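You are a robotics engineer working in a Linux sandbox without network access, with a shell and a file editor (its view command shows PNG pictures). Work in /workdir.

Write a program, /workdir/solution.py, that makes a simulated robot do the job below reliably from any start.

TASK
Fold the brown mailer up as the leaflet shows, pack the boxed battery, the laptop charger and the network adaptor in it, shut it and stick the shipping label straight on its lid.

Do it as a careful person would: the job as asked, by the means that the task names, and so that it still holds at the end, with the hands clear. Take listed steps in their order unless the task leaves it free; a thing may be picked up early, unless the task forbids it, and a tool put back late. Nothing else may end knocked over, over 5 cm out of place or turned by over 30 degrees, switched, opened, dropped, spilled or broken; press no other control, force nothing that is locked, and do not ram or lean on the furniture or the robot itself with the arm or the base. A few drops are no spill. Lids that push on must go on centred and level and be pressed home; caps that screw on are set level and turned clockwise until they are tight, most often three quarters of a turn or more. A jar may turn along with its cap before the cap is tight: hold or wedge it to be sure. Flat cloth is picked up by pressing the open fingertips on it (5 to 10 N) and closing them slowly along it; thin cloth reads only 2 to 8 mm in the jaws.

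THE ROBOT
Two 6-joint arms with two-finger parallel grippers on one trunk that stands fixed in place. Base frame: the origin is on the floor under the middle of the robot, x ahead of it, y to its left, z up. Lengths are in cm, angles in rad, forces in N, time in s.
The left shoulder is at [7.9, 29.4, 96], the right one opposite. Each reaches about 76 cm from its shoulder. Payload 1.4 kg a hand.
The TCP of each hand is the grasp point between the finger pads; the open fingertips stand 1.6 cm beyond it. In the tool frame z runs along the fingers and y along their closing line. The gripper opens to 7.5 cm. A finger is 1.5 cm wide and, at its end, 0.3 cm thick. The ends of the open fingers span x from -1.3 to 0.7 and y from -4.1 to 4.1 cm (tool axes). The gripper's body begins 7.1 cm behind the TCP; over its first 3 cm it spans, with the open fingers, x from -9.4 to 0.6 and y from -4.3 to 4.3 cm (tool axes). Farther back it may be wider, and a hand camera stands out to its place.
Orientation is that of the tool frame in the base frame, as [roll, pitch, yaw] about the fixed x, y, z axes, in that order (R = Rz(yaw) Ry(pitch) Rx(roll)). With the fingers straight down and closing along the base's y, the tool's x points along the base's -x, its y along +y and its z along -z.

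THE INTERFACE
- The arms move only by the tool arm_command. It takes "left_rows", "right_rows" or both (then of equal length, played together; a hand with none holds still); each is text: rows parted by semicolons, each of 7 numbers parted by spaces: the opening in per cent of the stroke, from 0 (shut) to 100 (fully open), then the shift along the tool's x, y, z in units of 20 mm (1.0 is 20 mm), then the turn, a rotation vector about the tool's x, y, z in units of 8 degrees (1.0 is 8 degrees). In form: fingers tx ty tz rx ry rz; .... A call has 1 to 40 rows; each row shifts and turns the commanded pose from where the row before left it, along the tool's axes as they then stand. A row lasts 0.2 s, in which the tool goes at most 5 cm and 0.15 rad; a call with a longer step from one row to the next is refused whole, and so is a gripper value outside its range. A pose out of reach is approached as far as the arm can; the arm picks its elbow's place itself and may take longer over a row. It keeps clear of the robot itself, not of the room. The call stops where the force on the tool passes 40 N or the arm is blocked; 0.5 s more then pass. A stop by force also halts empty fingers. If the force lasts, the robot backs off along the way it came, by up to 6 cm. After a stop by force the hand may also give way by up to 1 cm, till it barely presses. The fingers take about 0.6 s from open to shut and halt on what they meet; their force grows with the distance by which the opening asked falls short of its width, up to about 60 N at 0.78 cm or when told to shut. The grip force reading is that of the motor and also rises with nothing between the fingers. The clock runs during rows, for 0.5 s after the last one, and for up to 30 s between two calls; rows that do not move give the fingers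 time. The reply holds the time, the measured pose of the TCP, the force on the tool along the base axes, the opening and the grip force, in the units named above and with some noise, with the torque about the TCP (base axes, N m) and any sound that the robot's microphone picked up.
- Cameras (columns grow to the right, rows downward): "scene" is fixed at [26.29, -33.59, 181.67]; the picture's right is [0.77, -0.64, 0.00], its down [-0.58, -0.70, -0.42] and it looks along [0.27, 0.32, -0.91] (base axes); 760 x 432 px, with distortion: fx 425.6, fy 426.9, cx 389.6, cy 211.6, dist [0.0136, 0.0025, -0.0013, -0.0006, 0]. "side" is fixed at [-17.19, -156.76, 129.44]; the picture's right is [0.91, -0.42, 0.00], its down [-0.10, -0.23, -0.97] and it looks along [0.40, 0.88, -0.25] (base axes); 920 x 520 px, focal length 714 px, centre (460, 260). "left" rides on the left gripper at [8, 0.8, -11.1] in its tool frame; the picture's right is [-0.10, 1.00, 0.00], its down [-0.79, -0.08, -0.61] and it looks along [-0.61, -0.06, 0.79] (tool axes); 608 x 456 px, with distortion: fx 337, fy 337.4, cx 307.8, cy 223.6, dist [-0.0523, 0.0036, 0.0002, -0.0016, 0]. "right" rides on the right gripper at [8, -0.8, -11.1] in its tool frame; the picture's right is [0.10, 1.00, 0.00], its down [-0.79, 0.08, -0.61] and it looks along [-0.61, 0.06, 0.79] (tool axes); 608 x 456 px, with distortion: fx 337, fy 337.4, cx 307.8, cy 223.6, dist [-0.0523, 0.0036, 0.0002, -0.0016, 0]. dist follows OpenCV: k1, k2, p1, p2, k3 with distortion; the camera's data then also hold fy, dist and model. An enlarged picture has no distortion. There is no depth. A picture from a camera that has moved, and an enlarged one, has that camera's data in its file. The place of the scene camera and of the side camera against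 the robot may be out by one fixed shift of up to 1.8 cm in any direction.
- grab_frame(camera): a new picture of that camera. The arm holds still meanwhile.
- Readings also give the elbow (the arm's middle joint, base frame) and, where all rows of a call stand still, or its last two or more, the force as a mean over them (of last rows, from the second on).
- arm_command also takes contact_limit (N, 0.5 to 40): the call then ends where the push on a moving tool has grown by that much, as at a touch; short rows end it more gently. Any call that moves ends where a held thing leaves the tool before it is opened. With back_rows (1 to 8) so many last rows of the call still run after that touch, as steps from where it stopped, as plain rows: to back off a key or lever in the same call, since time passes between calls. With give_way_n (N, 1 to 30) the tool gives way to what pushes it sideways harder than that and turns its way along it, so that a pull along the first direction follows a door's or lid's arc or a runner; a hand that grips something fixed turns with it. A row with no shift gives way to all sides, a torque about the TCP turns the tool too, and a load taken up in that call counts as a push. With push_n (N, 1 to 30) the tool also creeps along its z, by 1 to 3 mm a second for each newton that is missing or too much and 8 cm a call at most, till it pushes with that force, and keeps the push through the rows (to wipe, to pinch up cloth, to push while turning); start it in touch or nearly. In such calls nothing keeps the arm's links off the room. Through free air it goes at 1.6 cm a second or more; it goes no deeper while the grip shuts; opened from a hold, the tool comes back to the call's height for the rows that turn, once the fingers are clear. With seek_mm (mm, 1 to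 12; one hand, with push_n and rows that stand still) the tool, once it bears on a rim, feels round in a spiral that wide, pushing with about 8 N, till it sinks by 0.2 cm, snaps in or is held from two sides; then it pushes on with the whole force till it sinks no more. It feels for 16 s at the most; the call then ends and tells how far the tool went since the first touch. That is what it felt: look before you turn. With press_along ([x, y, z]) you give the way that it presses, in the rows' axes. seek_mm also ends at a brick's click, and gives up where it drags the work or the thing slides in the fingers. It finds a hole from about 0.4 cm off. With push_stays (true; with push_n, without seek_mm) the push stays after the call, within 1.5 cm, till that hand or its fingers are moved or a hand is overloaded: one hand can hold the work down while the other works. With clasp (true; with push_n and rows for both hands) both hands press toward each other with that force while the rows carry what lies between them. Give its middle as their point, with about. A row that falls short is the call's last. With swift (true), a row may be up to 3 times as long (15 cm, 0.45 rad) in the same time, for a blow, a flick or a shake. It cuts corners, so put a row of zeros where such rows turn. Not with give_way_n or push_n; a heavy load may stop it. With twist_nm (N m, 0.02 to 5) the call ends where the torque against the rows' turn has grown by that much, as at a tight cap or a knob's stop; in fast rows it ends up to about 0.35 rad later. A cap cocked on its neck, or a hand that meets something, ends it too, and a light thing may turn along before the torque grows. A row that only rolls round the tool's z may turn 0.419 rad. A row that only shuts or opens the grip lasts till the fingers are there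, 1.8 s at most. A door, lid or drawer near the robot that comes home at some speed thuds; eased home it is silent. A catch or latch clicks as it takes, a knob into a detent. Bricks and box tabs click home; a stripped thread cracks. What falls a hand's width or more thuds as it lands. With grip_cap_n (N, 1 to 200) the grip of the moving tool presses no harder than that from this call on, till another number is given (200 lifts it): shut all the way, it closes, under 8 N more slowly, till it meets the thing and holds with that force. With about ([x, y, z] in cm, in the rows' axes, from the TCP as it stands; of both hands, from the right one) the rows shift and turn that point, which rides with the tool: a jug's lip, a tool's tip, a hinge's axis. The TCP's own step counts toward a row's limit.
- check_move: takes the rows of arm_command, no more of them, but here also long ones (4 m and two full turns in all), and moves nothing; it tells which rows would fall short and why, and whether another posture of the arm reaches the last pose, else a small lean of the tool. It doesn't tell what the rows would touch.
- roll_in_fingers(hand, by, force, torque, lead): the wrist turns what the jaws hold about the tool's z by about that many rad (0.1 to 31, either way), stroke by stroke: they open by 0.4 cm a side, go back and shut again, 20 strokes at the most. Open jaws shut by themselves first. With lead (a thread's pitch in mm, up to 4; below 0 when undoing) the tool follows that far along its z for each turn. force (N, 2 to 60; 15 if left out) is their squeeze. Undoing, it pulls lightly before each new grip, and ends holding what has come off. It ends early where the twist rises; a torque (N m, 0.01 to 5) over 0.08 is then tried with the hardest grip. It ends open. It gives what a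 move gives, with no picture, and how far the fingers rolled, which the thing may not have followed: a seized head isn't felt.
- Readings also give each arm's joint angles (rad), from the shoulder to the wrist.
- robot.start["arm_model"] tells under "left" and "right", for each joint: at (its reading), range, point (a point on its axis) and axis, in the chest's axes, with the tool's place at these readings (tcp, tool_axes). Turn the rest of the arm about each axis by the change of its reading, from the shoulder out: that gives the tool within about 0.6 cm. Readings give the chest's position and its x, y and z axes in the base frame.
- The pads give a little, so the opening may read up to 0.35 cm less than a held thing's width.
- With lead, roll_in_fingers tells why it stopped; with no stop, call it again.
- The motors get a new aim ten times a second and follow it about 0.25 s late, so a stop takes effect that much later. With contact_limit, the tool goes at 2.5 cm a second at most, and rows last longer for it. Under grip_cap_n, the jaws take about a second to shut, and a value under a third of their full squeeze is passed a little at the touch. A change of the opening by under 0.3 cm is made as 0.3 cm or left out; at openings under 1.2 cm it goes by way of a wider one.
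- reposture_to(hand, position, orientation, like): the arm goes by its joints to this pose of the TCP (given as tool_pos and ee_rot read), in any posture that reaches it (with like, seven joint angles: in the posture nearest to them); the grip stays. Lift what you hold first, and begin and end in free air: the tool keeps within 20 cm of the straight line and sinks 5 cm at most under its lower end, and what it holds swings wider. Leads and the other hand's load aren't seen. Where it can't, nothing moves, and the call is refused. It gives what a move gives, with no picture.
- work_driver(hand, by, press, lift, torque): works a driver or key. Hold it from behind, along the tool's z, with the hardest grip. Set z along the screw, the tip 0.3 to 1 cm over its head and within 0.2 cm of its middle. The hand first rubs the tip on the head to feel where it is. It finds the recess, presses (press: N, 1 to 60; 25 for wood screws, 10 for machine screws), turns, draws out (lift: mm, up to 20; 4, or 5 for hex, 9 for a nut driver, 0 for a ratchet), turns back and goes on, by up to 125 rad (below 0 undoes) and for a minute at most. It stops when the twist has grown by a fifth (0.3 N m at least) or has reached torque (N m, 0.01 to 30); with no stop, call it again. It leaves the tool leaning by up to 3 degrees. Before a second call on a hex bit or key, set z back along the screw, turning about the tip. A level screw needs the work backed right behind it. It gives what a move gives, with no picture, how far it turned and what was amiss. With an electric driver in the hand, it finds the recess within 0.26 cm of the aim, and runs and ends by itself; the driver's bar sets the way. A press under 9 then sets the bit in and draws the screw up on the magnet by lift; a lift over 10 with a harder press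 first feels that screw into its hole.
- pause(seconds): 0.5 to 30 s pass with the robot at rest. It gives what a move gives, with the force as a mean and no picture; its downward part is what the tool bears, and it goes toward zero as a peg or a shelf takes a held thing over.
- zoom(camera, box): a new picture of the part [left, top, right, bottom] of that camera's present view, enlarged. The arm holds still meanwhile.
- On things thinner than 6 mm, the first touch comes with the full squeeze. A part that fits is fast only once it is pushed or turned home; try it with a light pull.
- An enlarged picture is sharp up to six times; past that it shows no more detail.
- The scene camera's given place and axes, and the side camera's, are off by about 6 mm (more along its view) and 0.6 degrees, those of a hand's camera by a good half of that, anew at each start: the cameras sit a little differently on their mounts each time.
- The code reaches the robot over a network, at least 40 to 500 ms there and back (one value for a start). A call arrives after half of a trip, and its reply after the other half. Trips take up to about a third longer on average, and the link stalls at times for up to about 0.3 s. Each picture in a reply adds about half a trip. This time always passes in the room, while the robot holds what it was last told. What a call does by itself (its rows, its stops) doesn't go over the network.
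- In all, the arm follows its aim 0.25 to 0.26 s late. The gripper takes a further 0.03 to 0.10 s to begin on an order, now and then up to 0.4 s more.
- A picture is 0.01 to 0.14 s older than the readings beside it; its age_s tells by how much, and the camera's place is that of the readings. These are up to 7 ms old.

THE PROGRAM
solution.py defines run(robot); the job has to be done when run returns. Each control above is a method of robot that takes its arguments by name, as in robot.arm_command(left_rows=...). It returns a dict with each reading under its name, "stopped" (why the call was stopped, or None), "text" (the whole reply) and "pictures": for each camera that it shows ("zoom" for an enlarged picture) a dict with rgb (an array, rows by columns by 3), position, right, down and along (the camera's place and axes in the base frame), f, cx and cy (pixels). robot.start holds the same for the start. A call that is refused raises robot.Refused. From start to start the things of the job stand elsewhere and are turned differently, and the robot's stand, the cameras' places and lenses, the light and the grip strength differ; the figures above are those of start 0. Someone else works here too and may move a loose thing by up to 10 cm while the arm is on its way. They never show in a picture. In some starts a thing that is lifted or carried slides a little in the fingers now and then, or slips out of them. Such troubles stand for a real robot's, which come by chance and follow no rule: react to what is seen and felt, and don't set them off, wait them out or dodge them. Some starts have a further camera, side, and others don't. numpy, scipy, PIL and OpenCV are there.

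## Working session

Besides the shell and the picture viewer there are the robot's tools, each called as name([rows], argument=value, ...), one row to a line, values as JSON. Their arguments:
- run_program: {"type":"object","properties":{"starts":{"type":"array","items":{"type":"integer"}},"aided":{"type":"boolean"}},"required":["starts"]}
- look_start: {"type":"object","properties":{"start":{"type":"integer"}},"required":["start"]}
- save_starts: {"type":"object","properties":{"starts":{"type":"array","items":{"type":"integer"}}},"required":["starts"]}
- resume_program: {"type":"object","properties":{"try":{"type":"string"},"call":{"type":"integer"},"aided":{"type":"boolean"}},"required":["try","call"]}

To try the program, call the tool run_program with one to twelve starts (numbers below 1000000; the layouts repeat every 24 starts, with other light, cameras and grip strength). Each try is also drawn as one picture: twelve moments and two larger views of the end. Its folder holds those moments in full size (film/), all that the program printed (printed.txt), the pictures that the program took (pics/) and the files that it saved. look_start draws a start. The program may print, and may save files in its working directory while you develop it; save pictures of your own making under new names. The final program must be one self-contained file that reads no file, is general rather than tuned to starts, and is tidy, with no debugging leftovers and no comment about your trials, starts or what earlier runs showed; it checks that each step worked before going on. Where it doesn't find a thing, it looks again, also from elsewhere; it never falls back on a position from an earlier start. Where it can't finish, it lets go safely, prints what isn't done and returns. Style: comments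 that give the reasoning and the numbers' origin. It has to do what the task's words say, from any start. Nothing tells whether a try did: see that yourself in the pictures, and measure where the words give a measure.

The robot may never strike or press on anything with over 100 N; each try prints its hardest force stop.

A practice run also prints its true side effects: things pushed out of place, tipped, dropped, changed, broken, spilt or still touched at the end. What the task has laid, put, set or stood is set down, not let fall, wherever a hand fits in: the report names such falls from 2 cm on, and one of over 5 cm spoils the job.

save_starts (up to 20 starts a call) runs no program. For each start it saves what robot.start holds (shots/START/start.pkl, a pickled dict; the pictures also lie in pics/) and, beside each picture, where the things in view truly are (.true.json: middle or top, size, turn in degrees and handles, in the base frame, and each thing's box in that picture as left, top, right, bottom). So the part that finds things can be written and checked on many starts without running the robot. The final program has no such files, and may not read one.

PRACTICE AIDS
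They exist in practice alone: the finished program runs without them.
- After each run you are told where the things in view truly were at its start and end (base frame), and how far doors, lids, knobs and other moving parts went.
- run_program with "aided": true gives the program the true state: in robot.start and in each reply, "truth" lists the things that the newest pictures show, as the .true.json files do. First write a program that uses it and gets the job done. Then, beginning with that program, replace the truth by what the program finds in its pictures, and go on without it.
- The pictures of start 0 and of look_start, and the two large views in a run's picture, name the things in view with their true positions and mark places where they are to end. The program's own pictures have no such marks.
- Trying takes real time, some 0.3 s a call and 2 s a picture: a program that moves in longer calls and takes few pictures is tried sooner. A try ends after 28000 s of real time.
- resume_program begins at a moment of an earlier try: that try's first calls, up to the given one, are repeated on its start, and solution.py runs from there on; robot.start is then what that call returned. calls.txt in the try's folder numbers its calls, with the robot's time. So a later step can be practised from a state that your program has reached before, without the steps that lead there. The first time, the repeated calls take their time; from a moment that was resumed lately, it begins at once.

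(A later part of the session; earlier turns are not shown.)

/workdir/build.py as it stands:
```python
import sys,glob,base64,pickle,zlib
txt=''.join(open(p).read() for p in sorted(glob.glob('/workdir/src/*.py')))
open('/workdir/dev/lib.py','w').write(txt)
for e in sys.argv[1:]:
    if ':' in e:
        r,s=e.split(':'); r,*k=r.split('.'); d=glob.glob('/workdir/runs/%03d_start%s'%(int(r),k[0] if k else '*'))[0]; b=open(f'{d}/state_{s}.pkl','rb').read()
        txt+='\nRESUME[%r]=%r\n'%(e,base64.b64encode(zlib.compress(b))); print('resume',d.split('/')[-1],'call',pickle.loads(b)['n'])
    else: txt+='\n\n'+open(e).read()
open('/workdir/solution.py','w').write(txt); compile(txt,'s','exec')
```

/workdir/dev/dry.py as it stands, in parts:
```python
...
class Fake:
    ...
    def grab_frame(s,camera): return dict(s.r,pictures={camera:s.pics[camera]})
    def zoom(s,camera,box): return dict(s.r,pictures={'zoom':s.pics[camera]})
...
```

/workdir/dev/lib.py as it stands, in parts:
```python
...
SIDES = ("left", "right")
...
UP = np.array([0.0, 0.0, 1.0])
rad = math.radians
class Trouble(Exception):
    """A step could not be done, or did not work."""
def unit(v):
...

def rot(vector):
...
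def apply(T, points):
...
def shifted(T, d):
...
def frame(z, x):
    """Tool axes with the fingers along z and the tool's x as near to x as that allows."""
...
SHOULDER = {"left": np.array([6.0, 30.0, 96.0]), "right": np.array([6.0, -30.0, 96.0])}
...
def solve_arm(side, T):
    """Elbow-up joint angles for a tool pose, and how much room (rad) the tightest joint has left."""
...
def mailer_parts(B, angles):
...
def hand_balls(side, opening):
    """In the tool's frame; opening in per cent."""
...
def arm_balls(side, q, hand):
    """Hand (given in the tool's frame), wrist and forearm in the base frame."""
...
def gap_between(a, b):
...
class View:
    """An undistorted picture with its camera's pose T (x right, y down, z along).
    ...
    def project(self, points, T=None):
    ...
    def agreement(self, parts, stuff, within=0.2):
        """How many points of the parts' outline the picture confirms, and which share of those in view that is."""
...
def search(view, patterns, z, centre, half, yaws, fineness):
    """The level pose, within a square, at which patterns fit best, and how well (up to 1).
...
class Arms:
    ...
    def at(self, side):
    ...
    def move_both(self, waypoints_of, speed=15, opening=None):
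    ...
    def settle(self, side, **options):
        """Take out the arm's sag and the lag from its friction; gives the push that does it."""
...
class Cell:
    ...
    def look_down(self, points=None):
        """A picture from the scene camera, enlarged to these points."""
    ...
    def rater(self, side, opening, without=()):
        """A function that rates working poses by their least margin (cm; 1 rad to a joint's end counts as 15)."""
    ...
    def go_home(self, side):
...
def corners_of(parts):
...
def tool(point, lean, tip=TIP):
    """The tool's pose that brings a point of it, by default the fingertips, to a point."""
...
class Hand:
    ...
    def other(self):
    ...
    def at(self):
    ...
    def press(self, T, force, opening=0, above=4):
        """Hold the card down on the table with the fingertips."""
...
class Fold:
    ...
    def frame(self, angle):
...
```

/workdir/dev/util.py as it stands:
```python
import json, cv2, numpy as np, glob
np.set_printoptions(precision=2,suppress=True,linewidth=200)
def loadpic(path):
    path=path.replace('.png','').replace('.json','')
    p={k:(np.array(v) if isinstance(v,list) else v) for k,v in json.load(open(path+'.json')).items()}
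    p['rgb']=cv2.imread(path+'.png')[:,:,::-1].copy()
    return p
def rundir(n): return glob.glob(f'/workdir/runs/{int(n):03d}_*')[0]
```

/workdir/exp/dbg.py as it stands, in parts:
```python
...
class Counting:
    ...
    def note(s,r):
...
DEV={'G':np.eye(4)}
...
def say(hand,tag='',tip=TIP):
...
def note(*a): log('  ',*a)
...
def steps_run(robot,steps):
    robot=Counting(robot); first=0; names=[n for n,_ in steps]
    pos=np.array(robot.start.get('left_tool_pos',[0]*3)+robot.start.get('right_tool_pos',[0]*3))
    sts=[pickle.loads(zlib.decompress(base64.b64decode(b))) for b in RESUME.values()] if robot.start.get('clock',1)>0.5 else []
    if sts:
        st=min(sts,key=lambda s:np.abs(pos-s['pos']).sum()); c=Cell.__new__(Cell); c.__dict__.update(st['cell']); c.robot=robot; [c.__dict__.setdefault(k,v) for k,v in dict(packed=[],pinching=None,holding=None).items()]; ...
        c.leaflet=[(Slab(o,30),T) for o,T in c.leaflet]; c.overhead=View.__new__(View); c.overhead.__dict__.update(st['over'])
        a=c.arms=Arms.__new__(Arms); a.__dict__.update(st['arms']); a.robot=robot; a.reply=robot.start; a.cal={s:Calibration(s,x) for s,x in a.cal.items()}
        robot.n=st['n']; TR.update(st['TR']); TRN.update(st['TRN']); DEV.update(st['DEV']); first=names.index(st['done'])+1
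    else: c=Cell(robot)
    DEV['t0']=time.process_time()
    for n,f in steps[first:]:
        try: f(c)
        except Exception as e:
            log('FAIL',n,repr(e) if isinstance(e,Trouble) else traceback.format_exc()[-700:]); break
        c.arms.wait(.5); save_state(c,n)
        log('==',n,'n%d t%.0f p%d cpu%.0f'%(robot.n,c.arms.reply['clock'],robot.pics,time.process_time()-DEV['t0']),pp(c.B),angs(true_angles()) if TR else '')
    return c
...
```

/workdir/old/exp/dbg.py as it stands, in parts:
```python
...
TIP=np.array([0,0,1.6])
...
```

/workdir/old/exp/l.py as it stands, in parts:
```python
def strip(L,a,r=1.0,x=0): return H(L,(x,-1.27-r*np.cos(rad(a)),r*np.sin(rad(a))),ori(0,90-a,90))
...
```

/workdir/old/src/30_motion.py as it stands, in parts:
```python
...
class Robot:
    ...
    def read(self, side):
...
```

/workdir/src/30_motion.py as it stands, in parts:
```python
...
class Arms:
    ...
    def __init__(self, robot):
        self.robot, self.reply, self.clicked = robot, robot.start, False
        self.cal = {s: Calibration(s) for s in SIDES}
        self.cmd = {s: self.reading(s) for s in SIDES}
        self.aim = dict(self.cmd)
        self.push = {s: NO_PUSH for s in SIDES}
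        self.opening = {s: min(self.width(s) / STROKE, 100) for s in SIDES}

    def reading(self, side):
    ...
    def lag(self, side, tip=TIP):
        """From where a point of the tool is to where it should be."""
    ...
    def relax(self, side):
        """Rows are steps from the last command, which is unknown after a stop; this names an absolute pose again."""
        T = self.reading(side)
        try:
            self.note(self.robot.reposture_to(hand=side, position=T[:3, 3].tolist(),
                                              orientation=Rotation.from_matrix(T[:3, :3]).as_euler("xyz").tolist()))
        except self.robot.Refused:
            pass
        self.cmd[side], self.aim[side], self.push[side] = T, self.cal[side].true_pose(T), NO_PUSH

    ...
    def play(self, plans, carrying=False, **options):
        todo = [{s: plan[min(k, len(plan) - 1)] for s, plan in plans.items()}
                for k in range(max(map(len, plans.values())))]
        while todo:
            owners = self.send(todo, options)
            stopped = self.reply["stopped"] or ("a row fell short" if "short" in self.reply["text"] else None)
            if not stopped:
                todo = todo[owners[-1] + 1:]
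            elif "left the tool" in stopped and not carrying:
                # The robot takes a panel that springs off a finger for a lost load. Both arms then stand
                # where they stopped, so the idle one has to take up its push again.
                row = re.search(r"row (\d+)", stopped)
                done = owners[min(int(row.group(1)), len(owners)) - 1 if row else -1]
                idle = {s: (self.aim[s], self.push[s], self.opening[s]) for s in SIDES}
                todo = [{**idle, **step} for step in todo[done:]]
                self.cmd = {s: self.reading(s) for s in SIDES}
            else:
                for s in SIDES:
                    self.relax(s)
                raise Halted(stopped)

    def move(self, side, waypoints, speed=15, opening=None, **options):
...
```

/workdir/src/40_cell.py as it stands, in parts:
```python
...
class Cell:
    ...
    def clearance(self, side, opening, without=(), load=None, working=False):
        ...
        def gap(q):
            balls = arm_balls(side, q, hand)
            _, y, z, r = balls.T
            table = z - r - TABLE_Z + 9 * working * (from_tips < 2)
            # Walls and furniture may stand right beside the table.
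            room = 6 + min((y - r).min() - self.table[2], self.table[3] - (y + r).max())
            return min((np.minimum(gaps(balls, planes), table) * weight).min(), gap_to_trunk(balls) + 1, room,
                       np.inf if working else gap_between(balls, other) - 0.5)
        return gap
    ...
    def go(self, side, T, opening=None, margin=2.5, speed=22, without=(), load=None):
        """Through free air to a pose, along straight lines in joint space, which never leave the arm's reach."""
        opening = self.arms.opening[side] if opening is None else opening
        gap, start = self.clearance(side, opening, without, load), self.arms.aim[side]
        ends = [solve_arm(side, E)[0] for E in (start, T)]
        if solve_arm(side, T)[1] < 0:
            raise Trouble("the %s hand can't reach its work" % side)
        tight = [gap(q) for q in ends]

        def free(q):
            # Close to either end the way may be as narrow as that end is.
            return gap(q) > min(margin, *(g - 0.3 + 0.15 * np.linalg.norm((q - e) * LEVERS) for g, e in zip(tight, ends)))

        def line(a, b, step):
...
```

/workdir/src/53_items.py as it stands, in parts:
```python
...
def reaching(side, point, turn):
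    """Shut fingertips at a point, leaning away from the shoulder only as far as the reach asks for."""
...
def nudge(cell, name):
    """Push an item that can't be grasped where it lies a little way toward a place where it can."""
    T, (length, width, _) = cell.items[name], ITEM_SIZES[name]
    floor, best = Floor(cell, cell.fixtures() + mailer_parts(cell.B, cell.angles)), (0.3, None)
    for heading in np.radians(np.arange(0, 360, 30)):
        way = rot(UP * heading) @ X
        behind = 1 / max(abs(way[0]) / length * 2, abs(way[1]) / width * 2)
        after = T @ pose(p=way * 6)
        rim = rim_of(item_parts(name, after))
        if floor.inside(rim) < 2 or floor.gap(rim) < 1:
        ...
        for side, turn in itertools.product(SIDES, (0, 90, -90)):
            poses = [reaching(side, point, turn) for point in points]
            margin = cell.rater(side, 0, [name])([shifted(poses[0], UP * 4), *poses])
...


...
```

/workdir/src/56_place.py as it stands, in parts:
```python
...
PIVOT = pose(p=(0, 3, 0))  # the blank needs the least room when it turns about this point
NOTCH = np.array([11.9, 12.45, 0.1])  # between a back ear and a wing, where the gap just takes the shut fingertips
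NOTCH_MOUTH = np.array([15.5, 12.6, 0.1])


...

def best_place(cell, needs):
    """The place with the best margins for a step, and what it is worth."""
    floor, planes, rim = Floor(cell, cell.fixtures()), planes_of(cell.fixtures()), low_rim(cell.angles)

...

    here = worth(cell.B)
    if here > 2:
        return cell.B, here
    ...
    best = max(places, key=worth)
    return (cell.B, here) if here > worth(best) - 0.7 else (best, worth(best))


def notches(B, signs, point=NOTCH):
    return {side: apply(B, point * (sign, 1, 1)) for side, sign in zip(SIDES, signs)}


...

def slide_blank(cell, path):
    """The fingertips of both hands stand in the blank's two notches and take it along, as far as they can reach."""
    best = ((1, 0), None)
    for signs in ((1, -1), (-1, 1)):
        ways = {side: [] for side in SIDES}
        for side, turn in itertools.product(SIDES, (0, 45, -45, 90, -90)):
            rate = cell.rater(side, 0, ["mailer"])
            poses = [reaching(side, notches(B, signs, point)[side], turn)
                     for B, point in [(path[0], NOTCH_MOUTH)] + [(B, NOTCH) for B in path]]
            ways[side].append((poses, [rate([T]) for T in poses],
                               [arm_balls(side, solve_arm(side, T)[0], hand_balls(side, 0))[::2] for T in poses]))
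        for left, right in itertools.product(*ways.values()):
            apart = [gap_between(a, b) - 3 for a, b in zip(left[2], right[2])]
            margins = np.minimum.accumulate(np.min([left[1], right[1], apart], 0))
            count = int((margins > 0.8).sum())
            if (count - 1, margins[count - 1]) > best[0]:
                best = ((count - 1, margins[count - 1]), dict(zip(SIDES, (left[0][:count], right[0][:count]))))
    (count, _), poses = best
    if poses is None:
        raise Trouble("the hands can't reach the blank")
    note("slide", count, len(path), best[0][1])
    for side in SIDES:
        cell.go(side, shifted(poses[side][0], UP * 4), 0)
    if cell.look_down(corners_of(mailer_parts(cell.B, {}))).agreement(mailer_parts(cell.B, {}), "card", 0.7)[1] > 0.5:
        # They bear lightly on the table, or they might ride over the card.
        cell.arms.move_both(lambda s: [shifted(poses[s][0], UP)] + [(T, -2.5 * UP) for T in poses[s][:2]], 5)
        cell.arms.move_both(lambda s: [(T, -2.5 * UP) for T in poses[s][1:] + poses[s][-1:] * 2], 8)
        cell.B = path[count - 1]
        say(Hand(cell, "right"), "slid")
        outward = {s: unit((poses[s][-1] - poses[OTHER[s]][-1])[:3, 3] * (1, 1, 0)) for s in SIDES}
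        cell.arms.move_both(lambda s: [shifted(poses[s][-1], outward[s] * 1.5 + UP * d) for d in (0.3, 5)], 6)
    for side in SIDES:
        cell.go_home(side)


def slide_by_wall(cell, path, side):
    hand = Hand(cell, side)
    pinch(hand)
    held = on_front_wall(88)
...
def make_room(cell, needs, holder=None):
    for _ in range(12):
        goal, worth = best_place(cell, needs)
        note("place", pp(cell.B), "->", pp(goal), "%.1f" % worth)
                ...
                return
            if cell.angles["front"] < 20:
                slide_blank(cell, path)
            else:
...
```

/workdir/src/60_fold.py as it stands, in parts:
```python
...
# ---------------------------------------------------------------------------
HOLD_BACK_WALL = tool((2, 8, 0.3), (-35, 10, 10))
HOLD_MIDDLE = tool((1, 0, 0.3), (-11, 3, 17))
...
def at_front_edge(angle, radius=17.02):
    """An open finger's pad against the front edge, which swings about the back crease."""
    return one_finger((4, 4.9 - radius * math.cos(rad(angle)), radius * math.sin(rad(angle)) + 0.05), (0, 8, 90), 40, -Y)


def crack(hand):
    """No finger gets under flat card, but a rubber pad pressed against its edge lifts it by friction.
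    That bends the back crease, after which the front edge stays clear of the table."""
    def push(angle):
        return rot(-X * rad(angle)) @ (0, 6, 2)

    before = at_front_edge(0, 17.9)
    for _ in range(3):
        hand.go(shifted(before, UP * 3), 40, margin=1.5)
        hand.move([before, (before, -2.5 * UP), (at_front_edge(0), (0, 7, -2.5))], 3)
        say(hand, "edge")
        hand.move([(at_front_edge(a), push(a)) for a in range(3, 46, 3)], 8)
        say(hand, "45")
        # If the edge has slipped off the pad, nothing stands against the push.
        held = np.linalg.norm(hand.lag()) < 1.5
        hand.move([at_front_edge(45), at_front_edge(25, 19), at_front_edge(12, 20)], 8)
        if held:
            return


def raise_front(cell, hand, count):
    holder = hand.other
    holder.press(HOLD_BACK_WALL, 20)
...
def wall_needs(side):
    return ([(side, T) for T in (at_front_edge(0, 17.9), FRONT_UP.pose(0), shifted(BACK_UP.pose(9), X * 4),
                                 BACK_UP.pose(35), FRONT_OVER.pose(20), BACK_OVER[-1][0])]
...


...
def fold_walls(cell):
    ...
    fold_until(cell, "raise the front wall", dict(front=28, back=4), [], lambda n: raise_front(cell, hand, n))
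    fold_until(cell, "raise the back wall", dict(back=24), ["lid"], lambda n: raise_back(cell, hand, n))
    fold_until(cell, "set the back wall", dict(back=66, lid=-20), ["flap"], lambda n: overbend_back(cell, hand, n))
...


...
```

```bash
cd /workdir; python3 - <<'E'
import re
def sub(path,a,b,n=1):
    s=open(path).read(); assert s.count(a)>=1,(path,a); open(path,'w').write(s.replace(a,b) if n==0 else s.replace(a,b,n))
open('dev/ed.py','w').write('''def sub(path,a,b):
    path='/workdir/'+path; s=open(path).read(); assert s.count(a)==1,(path,s.count(a),a); open(path,'w').write(s.replace(a,b))
def redef(path,name,text):
    import re
    path='/workdir/'+path; s=open(path).read(); m=re.search(r'^def %s\\(.*?(?=^\\S|\\Z)'%name,s,re.S|re.M) if False else None
    i=s.index('def %s('%name); j=re.search(r'\\n\\n\\n(?=\\S)|\\Z',s[i:]).start()+i
    open(path,'w').write(s[:i]+text.strip('\\n')+(s[j:] if j<len(s) else '\\n'))
''')
E
cat > dev/e1.py <<'E'
from ed import *
sub('src/30_motion.py','''            stopped = self.reply["stopped"] or ("a row fell short" if "short" in self.reply["text"] else None)
''','''            # The robot trims rows that come near its own body. A little of that does no harm to the soft arm's work.
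            trimmed = [float(cm) for cm in re.findall(r"short by ([\\d.]+) cm", self.reply["text"])]
            self.astray.update(plans if trimmed else ())
            stopped = self.reply["stopped"] or ("a row fell short" if max(trimmed, default=0) > 1.5 else None)
''')
sub('src/30_motion.py','''        self.robot, self.reply, self.clicked = robot, robot.start, False
''','''        self.robot, self.reply, self.clicked = robot, robot.start, False
        self.astray = set()  # arms whose commanded pose is no longer known exactly
''')
sub('src/30_motion.py','''        T = self.reading(side)
        try:''','''        T = self.reading(side)
        self.astray.discard(side)
        try:''')
sub('src/40_cell.py','''        opening = self.arms.opening[side] if opening is None else opening
''','''        opening = self.arms.opening[side] if opening is None else opening
        if side in self.arms.astray:
            self.arms.relax(side)
''')
sub('src/40_cell.py','gap_between(balls, other) - 0.5)','gap_between(balls, other) - 2)')
sub('exp/dbg.py',"a.robot=robot; a.reply","a.astray=set(); a.robot=robot; a.reply")
sub('src/60_fold.py','HOLD_BACK_WALL = tool((2, 8, 0.3), (-35, 10, 10))','HOLD_BACK_WALL = tool((4, 8, 0.3), (-35, 10, 10))')
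sub('src/60_fold.py','(0, 8, 90), 40, -Y)','(-6, 16, 90), 45, -Y)')
redef('src/60_fold.py','crack','''
def crack(hand):
    """No finger gets under flat card, but a rubber pad pressed against its edge lifts it by friction.
    That bends the back crease, after which the front edge stays clear of the table."""
    def push(angle):
        return rot(-X * rad(angle)) @ (0, 6, 2)

    before = at_front_edge(0, 18.2)
    for _ in range(4):
        hand.go(shifted(before, UP * 3), 45, margin=1.5)
        hand.move([before, (before, -3 * UP)], 4)
        say(hand, "landed")
        hand.move([(at_front_edge(0, 16.6), (0, 2, -3)), (at_front_edge(0), (0, 7, -3))], 3)
        say(hand, "edge")
        if hand.lag()[1] > -1.5:
            hand.move([(at_front_edge(a), push(a)) for a in range(3, 46, 6)] + [(at_front_edge(45), push(45))], 12)
            say(hand, "45")
        # If the edge has slipped off the pad, nothing stands against the push.
        if np.linalg.norm(hand.lag()) < 1.5:
            return hand.move([at_front_edge(45), at_front_edge(25, 18.5), at_front_edge(14, 19)], 8)
        hand.move([shifted(hand.aim, UP * 3)], 8)
''')
sub('src/60_fold.py','at_front_edge(0, 17.9), FRONT','at_front_edge(0, 18.2), FRONT')
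sub('src/60_fold.py','dict(back=24)','dict(back=18)')
E
cd dev; python3 e1.py; cd ..; cat > exp/c.py <<'E'
def d_crack(c):
    hand=Hand(c,c.worker); DEV['peek']=1
    hand.other.press(HOLD_BACK_WALL,20); crack(hand); say(hand,'end')
def run(robot): steps_run(robot,[('place',0),('crack',d_crack)])
E
python3 build.py exp/dbg.py exp/trk.py exp/c.py 94.0:place 94.3:place 94.5:place 94.12:place 94.18:place 94.21:place
```

```text
resume 094_start0 call 151
resume 094_start3 call 87
resume 094_start5 call 136
resume 094_start12 call 167
resume 094_start18 call 172
resume 094_start21 call 98
```

resume_program(try="094_start5", call=136, aided=true)

```text
start 5: the program ran to its end; ended at 356 s after 36 calls; force stops 0; side effects: sp box back is still touched; picture: runs/101_start5/film.png
truly, at the start (base frame, cm): brown mailer middle [43.8, 1.0, 74.1], turned -82.0 degrees; boxed battery middle [65.4, 29.9, 74.8], turned 63.0 degrees; brown mailer inside top [44.2, 1.0, 74.3], turned -82.0 degrees; laptop charger middle [49.8, 38.4, 75.1], turned 159.0 degrees; network adaptor middle [44.2, -38.0, 74.8], turned 30.0 degrees; shipping label middle [54.9, -39.8, 81.5], turned -96.0 degrees; brown mailer right front ear middle [37.2, -12.2, 74.1], turned to -0.0 degrees (shut 90.0, open 0.0); brown mailer front wall middle [35.4, -0.2, 74.1], turned to -0.0 degrees (shut 90.0, open 0.0); brown mailer right outer wall middle [45.8, -12.9, 74.1], turned to -0.0 degrees (shut 90.0, open 0.0); brown mailer right wall top middle [46.3, -16.8, 74.1], turned to 0.0 degrees (shut 90.0, open 0.0); brown mailer right inner wall middle [46.9, -20.7, 74.1], turned to 0.0 degrees (shut 90.0, open 0.0); brown mailer right back ear middle [53.8, -9.9, 74.1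], turned to 0.0 degrees (shut 90.0, open 0.0); brown mailer left inner wall middle [40.7, 22.6, 74.1], turned to 0.0 degrees (shut 90.0, open 0.0); brown mailer left front ear middle [33.8, 11.8, 74.1], turned to -0.0 degrees (shut 90.0, open 0.0); brown mailer back wall middle [52.3, 2.2, 74.1], turned to -0.0 degrees (shut 90.0, open 0.0); brown mailer left wall top middle [41.3, 18.8, 74.1], turned to 0.0 degrees (shut 90.0, open 0.0)
truly, at the end (base frame, cm): brown mailer middle [40.4, 0.3, 74.2], turned -86.0 degrees; boxed battery middle [65.4, 29.9, 74.8], turned 63.0 degrees; brown mailer inside top [40.8, 0.4, 74.3], turned -86.0 degrees; laptop charger middle [49.8, 38.4, 75.1], turned 159.0 degrees; network adaptor middle [44.2, -38.0, 74.8], turned 30.0 degrees; shipping label middle [54.9, -39.8, 81.5], turned -96.0 degrees; brown mailer back wall middle [48.9, 0.9, 74.1], turned to 0.1 degrees (shut 90.0, open 0.0); brown mailer left back ear middle [47.9, 13.0, 74.2], turned to 0.0 degrees (shut 90.0, open 0.0); brown mailer lid middle [57.3, 1.5, 74.1], turned to 0.0 degrees (shut 90.0, open 0.0); brown mailer left lid wing middle [56.3, 13.3, 74.2], turned to 0.0 degrees (shut 90.0, open 0.0); brown mailer left outer wall middle [39.4, 14.3, 74.2], turned to 0.0 degrees (shut 90.0, open 0.0); brown mailer left wall top middle [39.1, 18.3, 74.2], turned to -0.0 degrees (shut 90.0, open 0.0); brown mailer front wall middle [31.9, -0.3, 74.2], turned to 0.5 degrees (shut 90.0, open 0.0); brown mailer left front ear middle [31.2, 11.9, 74.2], turned to -0.0 degrees (shut 90.0, open 0.0); brown mailer right back ear middle [49.6, -11.2, 74.2], turned to 0.0 degrees (shut 90.0, open 0.0); brown mailer left inner wall middle [38.9, 22.2, 74.2], turned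 to -0.0 degrees (shut 90.0, open 0.0)
truly, parts that move: brown mailer right front ear turns from 90 (shut) to 0 (open) degrees: -0 at the start, -0 to -0 on the way, 0 at the end; brown mailer front wall turns from 90 (shut) to 0 (open) degrees: -0 at the start, -0 to 0.5 on the way, 0.5 at the end; brown mailer right outer wall turns from 90 (shut) to 0 (open) degrees: -0 at the start, -0 to 0.1 on the way, 0 at the end; brown mailer right wall top turns from 90 (shut) to 0 (open) degrees: 0 at the start, 0 to 0 on the way, 0 at the end; brown mailer right inner wall turns from 90 (shut) to 0 (open) degrees: 0 at the start, 0 to 0 on the way, 0 at the end; brown mailer right back ear turns from 90 (shut) to 0 (open) degrees: 0 at the start, 0 to 0 on the way, 0 at the end; brown mailer left inner wall turns from 90 (shut) to 0 (open) degrees: 0 at the start, 0 to 0 on the way, -0 at the end; brown mailer left front ear turns from 90 (shut) to 0 (open) degrees: -0 at the start, -0 to -0 on the way, -0 at the end
```

resume_program(try="094_start0", call=151, aided=true)

```text
start 0: the program ran to its end; ended at 281 s after 20 calls; force stops 2, the hardest at 40 N; side effects: sp box back is still touched; picture: runs/102_start0/film.png
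truly, at the start (base frame, cm): brown mailer middle [46.5, -0.7, 74.1], turned -62.0 degrees; boxed battery middle [56.9, 28.3, 74.8], turned 120.0 degrees; brown mailer inside top [46.9, -0.5, 74.3], turned -62.0 degrees; laptop charger middle [38.5, 41.2, 75.1], turned -105.0 degrees; network adaptor middle [36.1, -32.9, 74.8], turned 10.0 degrees; shipping label middle [69.7, -26.9, 81.5], turned -128.0 degrees; brown mailer left inner wall middle [36.3, 18.7, 74.1], turned to 0.0 degrees (shut 90.0, open 0.0); brown mailer left wall top middle [38.1, 15.2, 74.1], turned to 0.0 degrees (shut 90.0, open 0.0); brown mailer left outer wall middle [40.0, 11.7, 74.1], turned to -0.0 degrees (shut 90.0, open 0.0); brown mailer left front ear middle [33.4, 6.2, 74.1], turned to -0.0 degrees (shut 90.0, open 0.0); brown mailer left back ear middle [48.2, 14.0, 74.1], turned to 0.0 degrees (shut 90.0, open 0.0); brown mailer left lid wing middle [55.8, 17.7, 74.1], turned to 0.0 degrees (shut 90.0, open 0.0); brown mailer front wall middle [39.0, -4.6, 74.1], turned to -0.0 degrees (shut 90.0, open 0.0); brown mailer back wall middle [54.1, 3.4, 74.1], turned to -0.0 degrees (shut 90.0, open 0.0); brown mailer lid middle [61.5, 7.3, 74.1], turned to -0.0 degrees (shut 90.0, open 0.0); brown mailer tuck flap middle [68.6, 11.0, 74.1], turned to -0.0 degrees (shut 90.0, open 0.0)
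truly, at the end (base frame, cm): brown mailer middle [40.6, 0.7, 75.2], turned -84.0 degrees; boxed battery middle [58.1, 40.0, 74.8], turned 135.0 degrees; brown mailer inside top [41.0, 0.8, 75.3], turned -84.0 degrees; laptop charger middle [38.5, 41.2, 75.1], turned -105.0 degrees; network adaptor middle [36.1, -32.9, 74.8], turned 10.0 degrees; shipping label middle [69.7, -26.9, 81.5], turned -128.0 degrees; brown mailer back wall middle [49.0, 1.6, 74.1], turned to 12.4 degrees (shut 90.0, open 0.0); brown mailer front wall middle [32.4, -0.2, 77.1], turned to 0.6 degrees (shut 90.0, open 0.0); brown mailer right back ear middle [50.2, -10.4, 74.2], turned to 0.1 degrees (shut 90.0, open 0.0); brown mailer left front ear middle [31.1, 11.9, 77.0], turned to -0.0 degrees (shut 90.0, open 0.0); brown mailer lid middle [57.4, 2.6, 74.2], turned to 0.2 degrees (shut 90.0, open 0.0); brown mailer right lid wing middle [58.5, -9.2, 74.2], turned to 0.1 degrees (shut 90.0, open 0.0); brown mailer right outer wall middle [42.2, -13.2, 75.4], turned to 2.5 degrees (shut 90.0, open 0.0); brown mailer right wall top middle [42.7, -17.2, 75.5], turned to -0.1 degrees (shut 90.0, open 0.0); brown mailer left outer wall middle [39.1, 14.6, 75.4], turned to 2.4 degrees (shut 90.0, open 0.0); brown mailer left back ear middle [47.5, 13.7, 74.2], turned to 0.1 degrees (shut 90.0, open 0.0)
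truly, parts that move: brown mailer left inner wall turns from 90 (shut) to 0 (open) degrees: 0 at the start, 0 to 0 on the way, 0 at the end; brown mailer left wall top turns from 90 (shut) to 0 (open) degrees: 0 at the start, 0 to 0 on the way, 0 at the end; brown mailer left outer wall turns from 90 (shut) to 0 (open) degrees: -0 at the start, -0 to 2.4 on the way, 2.4 at the end; brown mailer left front ear turns from 90 (shut) to 0 (open) degrees: -0 at the start, -0 to -0 on the way, -0 at the end; brown mailer left back ear turns from 90 (shut) to 0 (open) degrees: 0 at the start, 0 to 0.1 on the way, 0.1 at the end; brown mailer left lid wing turns from 90 (shut) to 0 (open) degrees: 0 at the start, 0 to 0 on the way, 0 at the end; brown mailer front wall turns from 90 (shut) to 0 (open) degrees: -0 at the start, -0.5 to 7.7 on the way, 0.6 at the end; brown mailer back wall turns from 90 (shut) to 0 (open) degrees: -0 at the start, -0 to 43.7 on the way, 12.4 at the end
```

```bash
cd /workdir; dev/log 130 . 101; dev/log 130 . 102
```

```text
## 101_start5
 landed r [4.4 -12.2 0.2] lag [-0.4 0.6 0.3] F [-0 1 -2] w3.40 | -0.1 0.0 0.0 
 edge r [4 -10.3 0.4] lag [0 -0.2 0.1] F [0 6 -1] w3.46 | 0.0 0.0 0.0 
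 45 r [3.5 -2.8 13.6] lag [0.6 -2.7 -1] F [-0 1 -2] w3.40 | 0.0 0.0 0.0 
 landed r [4.2 -12.2 0.2] lag [-0.2 0.5 0.3] F [0 1 -2] w3.40 | 0.0 0.0 0.0 
 edge r [4 -10.3 0.3] lag [-0 -0.2 0.2] F [0 6 -1] w3.46 | 0.0 0.0 0.0 
 45 r [3.3 -2.8 13.4] lag [0.7 -2.7 -0.8] F [0 0 -1] w3.40 | 0.0 0.1 0.0 
 landed r [4.3 -12.1 0.2] lag [-0.2 0.5 0.3] F [0 1 -2] w3.40 | 0.0 0.1 0.0 
 edge r [4.1 -10.3 0.3] lag [-0.1 -0.2 0.2] F [0 6 -1] w3.46 | 0.0 0.1 0.0 
 45 r [3.2 -2.6 13.5] lag [0.8 -2.9 -0.9] F [0 0 -1] w3.40 | 0.0 0.1 0.0 
 landed r [4.2 -12.1 0.3] lag [-0.2 0.4 0.2] F [-0 1 -2] w3.40 | 0.0 0.1 0.0 
 edge r [4.1 -10.2 0.4] lag [-0.1 -0.3 0.1] F [-0 6 -1] w3.46 | 0.0 0.1 0.0 
 45 r [3.3 -2.7 13.4] lag [0.7 -2.8 -0.8] F [0 0 -1] w3.40 | 0.0 0.1 0.0 
 end r [4.2 -5.3 15.3] lag [-0.2 -0.2 0.2] F [-0 -1 1] w3.40 | 0.0 0.1 0.0 
== crack n172 t356 p13 cpu1 40.6 0.4 -86 
## 102_start0
 landed l [4.2 -12 0.2] lag [-0.2 0.4 0.3] F [-0 0 -2] w3.40 | 0.0 0.0 0.0 
 edge l [4 -10.2 0.3] lag [-0 -0.3 0.2] F [0 6 -1] w3.44 | 0.0 0.0 0.0 
 45 l [3.6 -3 12.8] lag [0.4 -2.5 -0.2] F [0 -0 1] w3.40 | -0.1 0.0 0.0 
 landed l [4.3 -11.9 0.2] lag [-0.3 0.2 0.4] F [-0 -0 -1] w3.40 | -0.1 0.0 0.0 
 edge l [4.1 -10.2 0.1] lag [-0 -0.3 0.4] F [0 6 0] w3.44 | -0.1 0.0 0.0 
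 45 l [4 -4.7 12.2] lag [-0 -0.8 0.3] F [0 3 0] w3.42 | -0.1 1.5 -1.0 44 f8 b44 rfe-3 lo2 ro4
 end l [4 -11.8 5.3] lag [0.1 -0.1 -0.2] F [-0 0 -1] w3.40 | -0.1 0.1 -1.0 12 b12 rfe-3 lo2 ro2
== crack n171 t281 p7 cpu0 40.9 0.8 -83 b12 rfe-3 lo2 ro2
```

```bash
cd /workdir; cat dev/sheet.py | head -20; cat > exp/c.py <<'E'
def snap(c,side,p,half=45):
    v=View(c.robot.grab_frame(camera=side)['pictures'][side]); u=v.project(apply(c.arms.reading(side),[p]))[0]
    c.robot.zoom(camera=side,box=[u[0]-half*1.3,u[1]-half,u[0]+half*1.3,u[1]+half])
def d_crack(c):
    hand=Hand(c,c.worker); DEV['peek']=1; push=lambda angle: rot(-X * rad(angle)) @ (0, 6, 2)
    hand.other.press(HOLD_BACK_WALL,20)
    before = at_front_edge(0, 18.2); hand.go(shifted(before, UP * 3), 45, margin=1.5)
    hand.move([before, (before, -3 * UP)], 4); say(hand, "landed"); snap(c,hand.side,TIP,60)
    hand.move([(at_front_edge(0, 16.6), (0, 2, -3)), (at_front_edge(0), (0, 7, -3))], 3); say(hand, "edge"); snap(c,hand.side,TIP,60)
    for a,F in ((0,(0,6,0)),(0,(0,6,2)),(3,push(3)),(9,push(9)),(15,push(15))):
        hand.move([(at_front_edge(a),F)],4); say(hand,str(a))
        if a in (3,) or F[2]==0: snap(c,hand.side,TIP,60)
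def run(robot): steps_run(robot,[('place',0),('crack',d_crack)])
E
python3 build.py exp/dbg.py exp/trk.py exp/c.py 94.5:place 94.18:place 94.21:place 94.3:place
```

```text
import sys; sys.path.insert(0,'/workdir/dev')
from util import *
import os
# usage: sheet.py run pattern cols width [first last]
d=rundir(sys.argv[1]); fs=sorted(glob.glob(d+'/pics/*'+sys.argv[2]+'.png'),key=lambda f:int(os.path.basename(f).split('_')[0])); cols=int(sys.argv[3]); w=int(sys.argv[4])
fs=[f for f in fs if not os.path.basename(f).startswith('000')]
if len(sys.argv)>5: fs=eval('fs['+sys.argv[5]+']') if ':' in sys.argv[5] else [fs[int(i)] for i in sys.argv[5].split(',')]
ims=[]
for f in fs:
    im=cv2.imread(f); im=cv2.resize(im,(w,int(w*im.shape[0]/im.shape[1])),interpolation=cv2.INTER_AREA); cv2.putText(im,os.path.basename(f)[:-4],(3,14),0,.5,(0,255,255),1); ims.append(im)
h=max(i.shape[0] for i in ims); ims=[np.pad(i,((0,h-i.shape[0]),(0,0),(0,0))) for i in ims]
while len(ims)%cols: ims.append(ims[0]*0)
cv2.imwrite('/workdir/pics/sheet.png',np.vstack([np.hstack(ims[i:i+cols]) for i in range(0,len(ims),cols)]))
resume 094_start5 call 136
resume 094_start18 call 172
resume 094_start21 call 98
resume 094_start3 call 87
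```

resume_program(try="094_start5", call=136, aided=true)

```text
start 5: the program ran to its end; ended at 329 s after 26 calls; force stops 0; side effects: sp box back is still touched; picture: runs/103_start5/film.png
truly, at the start (base frame, cm): brown mailer middle [43.8, 1.0, 74.1], turned -82.0 degrees; boxed battery middle [65.4, 29.9, 74.8], turned 63.0 degrees; brown mailer inside top [44.2, 1.0, 74.3], turned -82.0 degrees; laptop charger middle [49.8, 38.4, 75.1], turned 159.0 degrees; network adaptor middle [44.2, -38.0, 74.8], turned 30.0 degrees; shipping label middle [54.9, -39.8, 81.5], turned -96.0 degrees; brown mailer right front ear middle [37.2, -12.2, 74.1], turned to -0.0 degrees (shut 90.0, open 0.0); brown mailer front wall middle [35.4, -0.2, 74.1], turned to -0.0 degrees (shut 90.0, open 0.0); brown mailer right outer wall middle [45.8, -12.9, 74.1], turned to -0.0 degrees (shut 90.0, open 0.0); brown mailer right wall top middle [46.3, -16.8, 74.1], turned to 0.0 degrees (shut 90.0, open 0.0); brown mailer right inner wall middle [46.9, -20.7, 74.1], turned to 0.0 degrees (shut 90.0, open 0.0); brown mailer right back ear middle [53.8, -9.9, 74.1], turned to 0.0 degrees (shut 90.0, open 0.0); brown mailer left inner wall middle [40.7, 22.6, 74.1], turned to 0.0 degrees (shut 90.0, open 0.0); brown mailer left front ear middle [33.8, 11.8, 74.1], turned to -0.0 degrees (shut 90.0, open 0.0); brown mailer back wall middle [52.3, 2.2, 74.1], turned to -0.0 degrees (shut 90.0, open 0.0); brown mailer left wall top middle [41.3, 18.8, 74.1], turned to 0.0 degrees (shut 90.0, open 0.0)
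truly, at the end (base frame, cm): brown mailer middle [40.3, 0.3, 74.2], turned -86.0 degrees; boxed battery middle [65.4, 29.9, 74.8], turned 63.0 degrees; brown mailer inside top [40.7, 0.4, 74.3], turned -86.0 degrees; laptop charger middle [49.8, 38.4, 75.1], turned 159.0 degrees; network adaptor middle [44.2, -38.0, 74.8], turned 30.0 degrees; shipping label middle [54.9, -39.8, 81.5], turned -96.0 degrees; brown mailer back wall middle [48.9, 0.9, 74.1], turned to 0.0 degrees (shut 90.0, open 0.0); brown mailer left back ear middle [47.9, 13.0, 74.2], turned to 0.0 degrees (shut 90.0, open 0.0); brown mailer front wall middle [31.8, -0.2, 74.2], turned to -0.1 degrees (shut 90.0, open 0.0); brown mailer lid middle [57.3, 1.4, 74.1], turned to 0.0 degrees (shut 90.0, open 0.0); brown mailer left lid wing middle [56.4, 13.3, 74.2], turned to 0.0 degrees (shut 90.0, open 0.0); brown mailer left outer wall middle [39.4, 14.3, 74.2], turned to 0.0 degrees (shut 90.0, open 0.0); brown mailer right front ear middle [32.8, -12.3, 74.2], turned to 0.0 degrees (shut 90.0, open 0.0); brown mailer left wall top middle [39.2, 18.3, 74.2], turned to 0.0 degrees (shut 90.0, open 0.0); brown mailer right outer wall middle [41.2, -13.6, 74.2], turned to 0.0 degrees (shut 90.0, open 0.0); brown mailer left front ear middle [31.2, 11.9, 74.2], turned to 0.0 degrees (shut 90.0, open 0.0)
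truly, parts that move: brown mailer right front ear turns from 90 (shut) to 0 (open) degrees: -0 at the start, -0 to -0 on the way, 0 at the end; brown mailer front wall turns from 90 (shut) to 0 (open) degrees: -0 at the start, -0.1 to -0 on the way, -0.1 at the end; brown mailer right outer wall turns from 90 (shut) to 0 (open) degrees: -0 at the start, -0 to -0 on the way, 0 at the end; brown mailer right wall top turns from 90 (shut) to 0 (open) degrees: 0 at the start, 0 to 0 on the way, 0 at the end; brown mailer right inner wall turns from 90 (shut) to 0 (open) degrees: 0 at the start, 0 to 0 on the way, 0 at the end; brown mailer right back ear turns from 90 (shut) to 0 (open) degrees: 0 at the start, 0 to 0 on the way, 0 at the end; brown mailer left inner wall turns from 90 (shut) to 0 (open) degrees: 0 at the start, 0 to 0 on the way, 0 at the end; brown mailer left front ear turns from 90 (shut) to 0 (open) degrees: -0 at the start, -0 to -0 on the way, 0 at the end
```

```bash
cd /workdir; dev/log 130; python3 dev/sheet.py 103 zoom 2 500
```

```text
## 103_start5
 landed r [4.3 -12.2 0.3] lag [-0.3 0.5 0.2] F [-0 1 -3] w3.40 | -0.1 0.0 0.0 
 edge r [4 -10.2 0.5] lag [0 -0.3 0] F [0 6 -2] w3.46 | -0.1 0.0 0.0 
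 0 r [3.1 -7.7 1.8] lag [1 -2.8 -1.3] F [-0 2 -0] w3.40 | -0.1 0.0 0.0 
 0 r [2.7 -6.7 2.5] lag [1.4 -3.8 -2] F [-0 0 0] w3.40 | 0.0 0.0 0.0 
 3 r [2.5 -6.7 3.4] lag [1.5 -3.8 -2] F [0 0 0] w3.40 | 0.0 0.0 0.0 
 9 r [2.7 -6.5 5] lag [1.3 -3.8 -1.8] F [0 -0 1] w3.40 | 0.0 0.0 0.0 
 15 r [2.9 -6.2 6.5] lag [1.1 -3.7 -1.6] F [-0 -1 1] w3.40 | 0.0 0.0 0.0 
== crack n162 t329 p15 cpu1 40.6 0.4 -86 
```

View /workdir/pics/sheet.png

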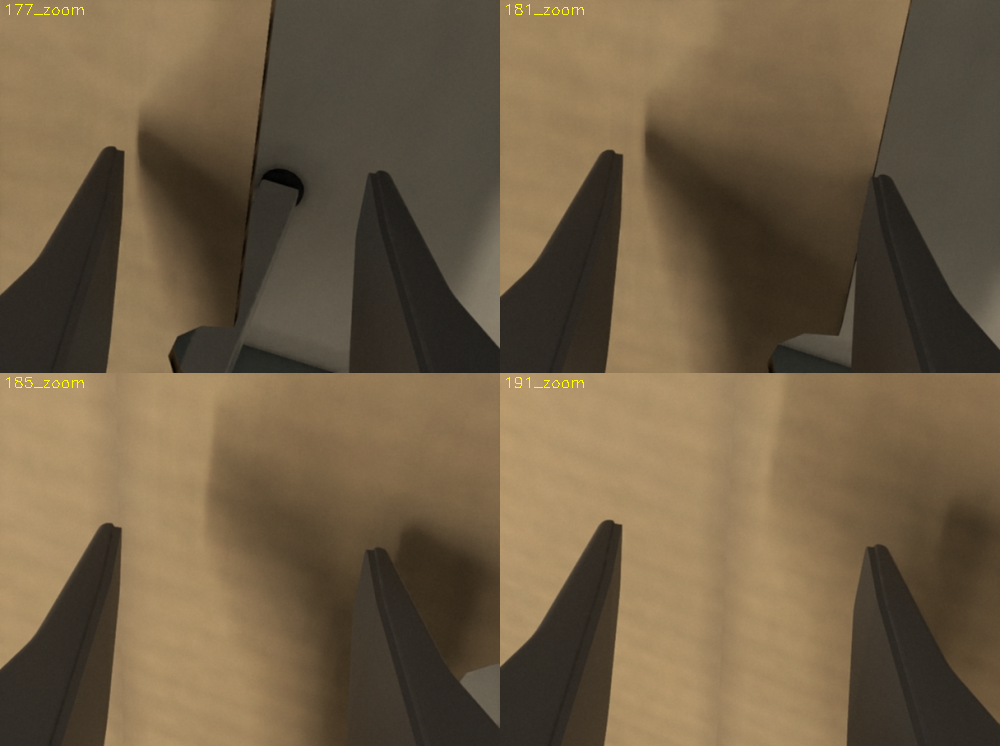

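```bash
cd /workdir; cat > dev/e1.py <<'E'
from ed import *
sub('src/60_fold.py','''        hand.move([before, (before, -3 * UP)], 4)
        say(hand, "landed")
        hand.move([(at_front_edge(0, 16.6), (0, 2, -3)), (at_front_edge(0), (0, 7, -3))], 3)
''','''        # The joints' friction takes up some 3 N, so it needs more to be sure that the tip is right down.
        hand.move([before, (before, -8 * UP), (before, -8 * UP)], 4)
        say(hand, "landed")
        hand.move([(at_front_edge(0), (0, 2, -7)), (at_front_edge(0), (0, 7, -6)), (at_front_edge(0), (0, 7, -3))], 3)
''')
sub('src/56_place.py','''NOTCH = np.array([11.9, 12.45, 0.1])  # between a back ear and a wing, where the gap just takes the shut fingertips
NOTCH_MOUTH = np.array([15.5, 12.6, 0.1])
''','''NOTCH = np.array([12.9, 12.55, 0.1])  # between a back ear and a wing, where the gap is 2.6 cm wide
''')
sub('src/56_place.py','''def notches(B, signs, point=NOTCH):
    return {side: apply(B, point * (sign, 1, 1))''','''def notches(B, signs):
    return {side: apply(B, NOTCH * (sign, 1, 1))''')
redef('src/53_items.py','reaching','''
def trailing(side, point, way, turn):
    """Shut fingertips at a point, on their way over the table. As far as the reach allows they trail the wrist,
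    which is 25.6 cm from them: ahead of it they would dig in."""
    out = (point - SHOULDER[side]) * (1, 1, 0)
    wrist = out + 8 * way
    back = (out - wrist * min(1, 47 / np.linalg.norm(wrist))) / 25.6
    down = math.sqrt(max(1 - back @ back, 0.2))
    return tool(point, frame(back - UP * down, -out) @ rot(UP * rad(turn)))
''')
sub('src/53_items.py','poses = [reaching(side, point, turn) for point in points]','poses = [trailing(side, point, T[:3, :3] @ way / 2, turn) for point in points]')
redef('src/56_place.py','slide_blank','''
def slide_blank(cell, path):
    """The fingertips of both hands stand in the blank's two notches and take it along, as far as they can reach."""
    best = ((1, 0), None)
    for signs in ((1, -1), (-1, 1)):
        options = {side: [] for side in SIDES}
        for side, turn in itertools.product(SIDES, (0, 45, -45, 90, -90)):
            rate, points = cell.rater(side, 0, ["mailer"]), np.array([notches(B, signs)[side] for B in path])
            ways = [unit(points[min(k + 2, len(path) - 1)] - points[max(k - 2, 0)] + 1e-6) for k in range(len(path))]
            poses = [trailing(side, point, way, turn) for point, way in zip(points, ways)]
            options[side].append((poses, ways, [rate([T]) for T in poses],
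                                  [arm_balls(side, solve_arm(side, T)[0], hand_balls(side, 0))[::2] for T in poses]))
        for left, right in itertools.product(*options.values()):
            apart = [gap_between(a, b) - 6 for a, b in zip(left[3], right[3])]
            margins = np.minimum.accumulate(np.min([left[2], right[2], apart], 0))
            count = int((margins > 0.8).sum())
            if (count, margins[count - 1]) > best[0]:
                best = ((count, margins[count - 1]), {s: list(zip(*o[:2]))[:count] for s, o in zip(SIDES, (left, right))})
    (count, _), track = best
    if count < 2:
        raise Trouble("the hands can't reach the blank")
    note("slide", count, len(path), "%.1f" % best[0][1])
    arms, blank = cell.arms, mailer_parts(cell.B, {})
    for side in SIDES:
        cell.go(side, shifted(track[side][0][0], UP * 4), 0)
    if cell.look_down(corners_of(blank)).agreement(blank, "card", 0.7)[1] > 0.5:
        arms.move_both(lambda s: [shifted(track[s][0][0], UP)], 5)
        level_push = {s: arms.settle(s) * (1, 1, 0) for s in SIDES}
        arms.move_both(lambda s: [(track[s][0][0], level_push[s] - UP * force) for force in (0, 6)], 5)
        [say(Hand(cell, s), "down") for s in SIDES]
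        # They have to bear on the table, or they would ride over the card. The push ahead makes up for their drag.
        arms.move_both(lambda s: [(T, 4 * (way - UP)) for T, way in track[s] + track[s][-1:] * 2], 8)
        cell.B = path[count - 1]
        [say(Hand(cell, s), "slid") for s in SIDES]
        arms.move_both(lambda s: [arms.at(s), shifted(arms.at(s), UP * 5)], 6)
    for side in SIDES:
        cell.go_home(side)
''')
sub('src/56_place.py','def best_place(cell, needs):\n    """The place with the best margins for a step, and what it is worth."""','def best_place(cell, needs, lenience=0.0):\n    """The place with the best margins for a step, and what it is worth; the present one if that is nearly as good."""')
sub('src/56_place.py','''    if here > 2:''','''    if here > 2 - lenience:''')
sub('src/56_place.py','here > worth(best) - 0.7 else','here > worth(best) - 0.7 - lenience else')
sub('src/56_place.py','''    for _ in range(12):
        goal, worth = best_place(cell, needs)''','''    slides = 0
    for _ in range(12):
        # A slide ends within about 1 cm and 4 degrees, so there is no use in asking for the very best place.
        goal, worth = best_place(cell, needs, 0.4 * min(slides, 3))''')
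sub('src/56_place.py','''            if cell.angles["front"] < 20:
                slide_blank''','''            slides += 1
            if cell.angles["front"] < 20:
                slide_blank''')
E
cd dev; python3 e1.py; cd ..; grep -n "reaching" src/*; cat > exp/c.py <<'E'
def d_crack(c):
    hand=Hand(c,c.worker); DEV['peek']=1
    hand.other.press(HOLD_BACK_WALL,20); crack(hand); say(hand,'end')
def run(robot):
    DEV['hands']=0
    steps_run(robot,[('cal',d_cal),('place',place_blank),('crack',d_crack)])
E
python3 build.py exp/dbg.py exp/trk.py exp/c.py 94.5:place 94.18:cal 94.21:cal 94.3:cal 94.0:cal 94.12:cal
```

```text
resume 094_start5 call 136
resume 094_start18 call 79
resume 094_start21 call 61
resume 094_start3 call 61
resume 094_start0 call 74
resume 094_start12 call 74
```

resume_program(try="094_start5", call=136, aided=true)

```text
start 5: the program ran to its end; ended at 327 s after 12 calls; force stops 0; side effects: sp box back is still touched; picture: runs/104_start5/film.png
truly, at the start (base frame, cm): brown mailer middle [43.8, 1.0, 74.1], turned -82.0 degrees; boxed battery middle [65.4, 29.9, 74.8], turned 63.0 degrees; brown mailer inside top [44.2, 1.0, 74.3], turned -82.0 degrees; laptop charger middle [49.8, 38.4, 75.1], turned 159.0 degrees; network adaptor middle [44.2, -38.0, 74.8], turned 30.0 degrees; shipping label middle [54.9, -39.8, 81.5], turned -96.0 degrees; brown mailer right front ear middle [37.2, -12.2, 74.1], turned to -0.0 degrees (shut 90.0, open 0.0); brown mailer front wall middle [35.4, -0.2, 74.1], turned to -0.0 degrees (shut 90.0, open 0.0); brown mailer right outer wall middle [45.8, -12.9, 74.1], turned to -0.0 degrees (shut 90.0, open 0.0); brown mailer right wall top middle [46.3, -16.8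, 74.1], turned to 0.0 degrees (shut 90.0, open 0.0); brown mailer right inner wall middle [46.9, -20.7, 74.1], turned to 0.0 degrees (shut 90.0, open 0.0); brown mailer right back ear middle [53.8, -9.9, 74.1], turned to 0.0 degrees (shut 90.0, open 0.0); brown mailer left inner wall middle [40.7, 22.6, 74.1], turned to 0.0 degrees (shut 90.0, open 0.0); brown mailer left front ear middle [33.8, 11.8, 74.1], turned to -0.0 degrees (shut 90.0, open 0.0); brown mailer back wall middle [52.3, 2.2, 74.1], turned to -0.0 degrees (shut 90.0, open 0.0); brown mailer left wall top middle [41.3, 18.8, 74.1], turned to 0.0 degrees (shut 90.0, open 0.0)
truly, at the end (base frame, cm): brown mailer middle [40.4, 0.3, 75.2], turned -86.0 degrees; boxed battery middle [65.4, 29.9, 74.8], turned 63.0 degrees; brown mailer inside top [40.9, 0.4, 75.2], turned -86.0 degrees; laptop charger middle [49.8, 38.4, 75.1], turned 159.0 degrees; network adaptor middle [44.2, -38.0, 74.8], turned 30.0 degrees; shipping label middle [54.9, -39.8, 81.5], turned -96.0 degrees; brown mailer back wall middle [48.9, 0.9, 74.1], turned to 12.1 degrees (shut 90.0, open 0.0); brown mailer left back ear middle [47.9, 13.0, 74.2], turned to 0.1 degrees (shut 90.0, open 0.0); brown mailer front wall middle [32.1, -0.2, 77.0], turned to 0.5 degrees (shut 90.0, open 0.0); brown mailer right front ear middle [33.1, -12.3, 77.0], turned to 0.0 degrees (shut 90.0, open 0.0); brown mailer lid middle [57.2, 1.5, 74.2], turned to 0.1 degrees (shut 90.0, open 0.0); brown mailer left outer wall middle [39.5, 14.3, 75.3], turned to 2.5 degrees (shut 90.0, open 0.0); brown mailer left lid wing middle [56.3, 13.3, 74.2], turned to 0.1 degrees (shut 90.0, open 0.0); brown mailer left wall top middle [39.3, 18.3, 75.5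], turned to 0.0 degrees (shut 90.0, open 0.0); brown mailer right outer wall middle [41.4, -13.6, 75.3], turned to 2.1 degrees (shut 90.0, open 0.0); brown mailer left front ear middle [31.4, 11.9, 76.9], turned to -1.1 degrees (shut 90.0, open 0.0)
truly, parts that move: brown mailer right front ear turns from 90 (shut) to 0 (open) degrees: -0 at the start, -0 to -0 on the way, 0 at the end; brown mailer front wall turns from 90 (shut) to 0 (open) degrees: -0 at the start, -0 to 7.7 on the way, 0.5 at the end; brown mailer right outer wall turns from 90 (shut) to 0 (open) degrees: -0 at the start, -0 to 2.1 on the way, 2.1 at the end; brown mailer right wall top turns from 90 (shut) to 0 (open) degrees: 0 at the start, 0 to 0 on the way, 0 at the end; brown mailer right inner wall turns from 90 (shut) to 0 (open) degrees: 0 at the start, 0 to 0 on the way, 0 at the end; brown mailer right back ear turns from 90 (shut) to 0 (open) degrees: 0 at the start, 0 to 0 on the way, 0 at the end; brown mailer left inner wall turns from 90 (shut) to 0 (open) degrees: 0 at the start, 0 to 0 on the way, 0 at the end; brown mailer left front ear turns from 90 (shut) to 0 (open) degrees: -0 at the start, -9 to -0 on the way, -1.1 at the end
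```

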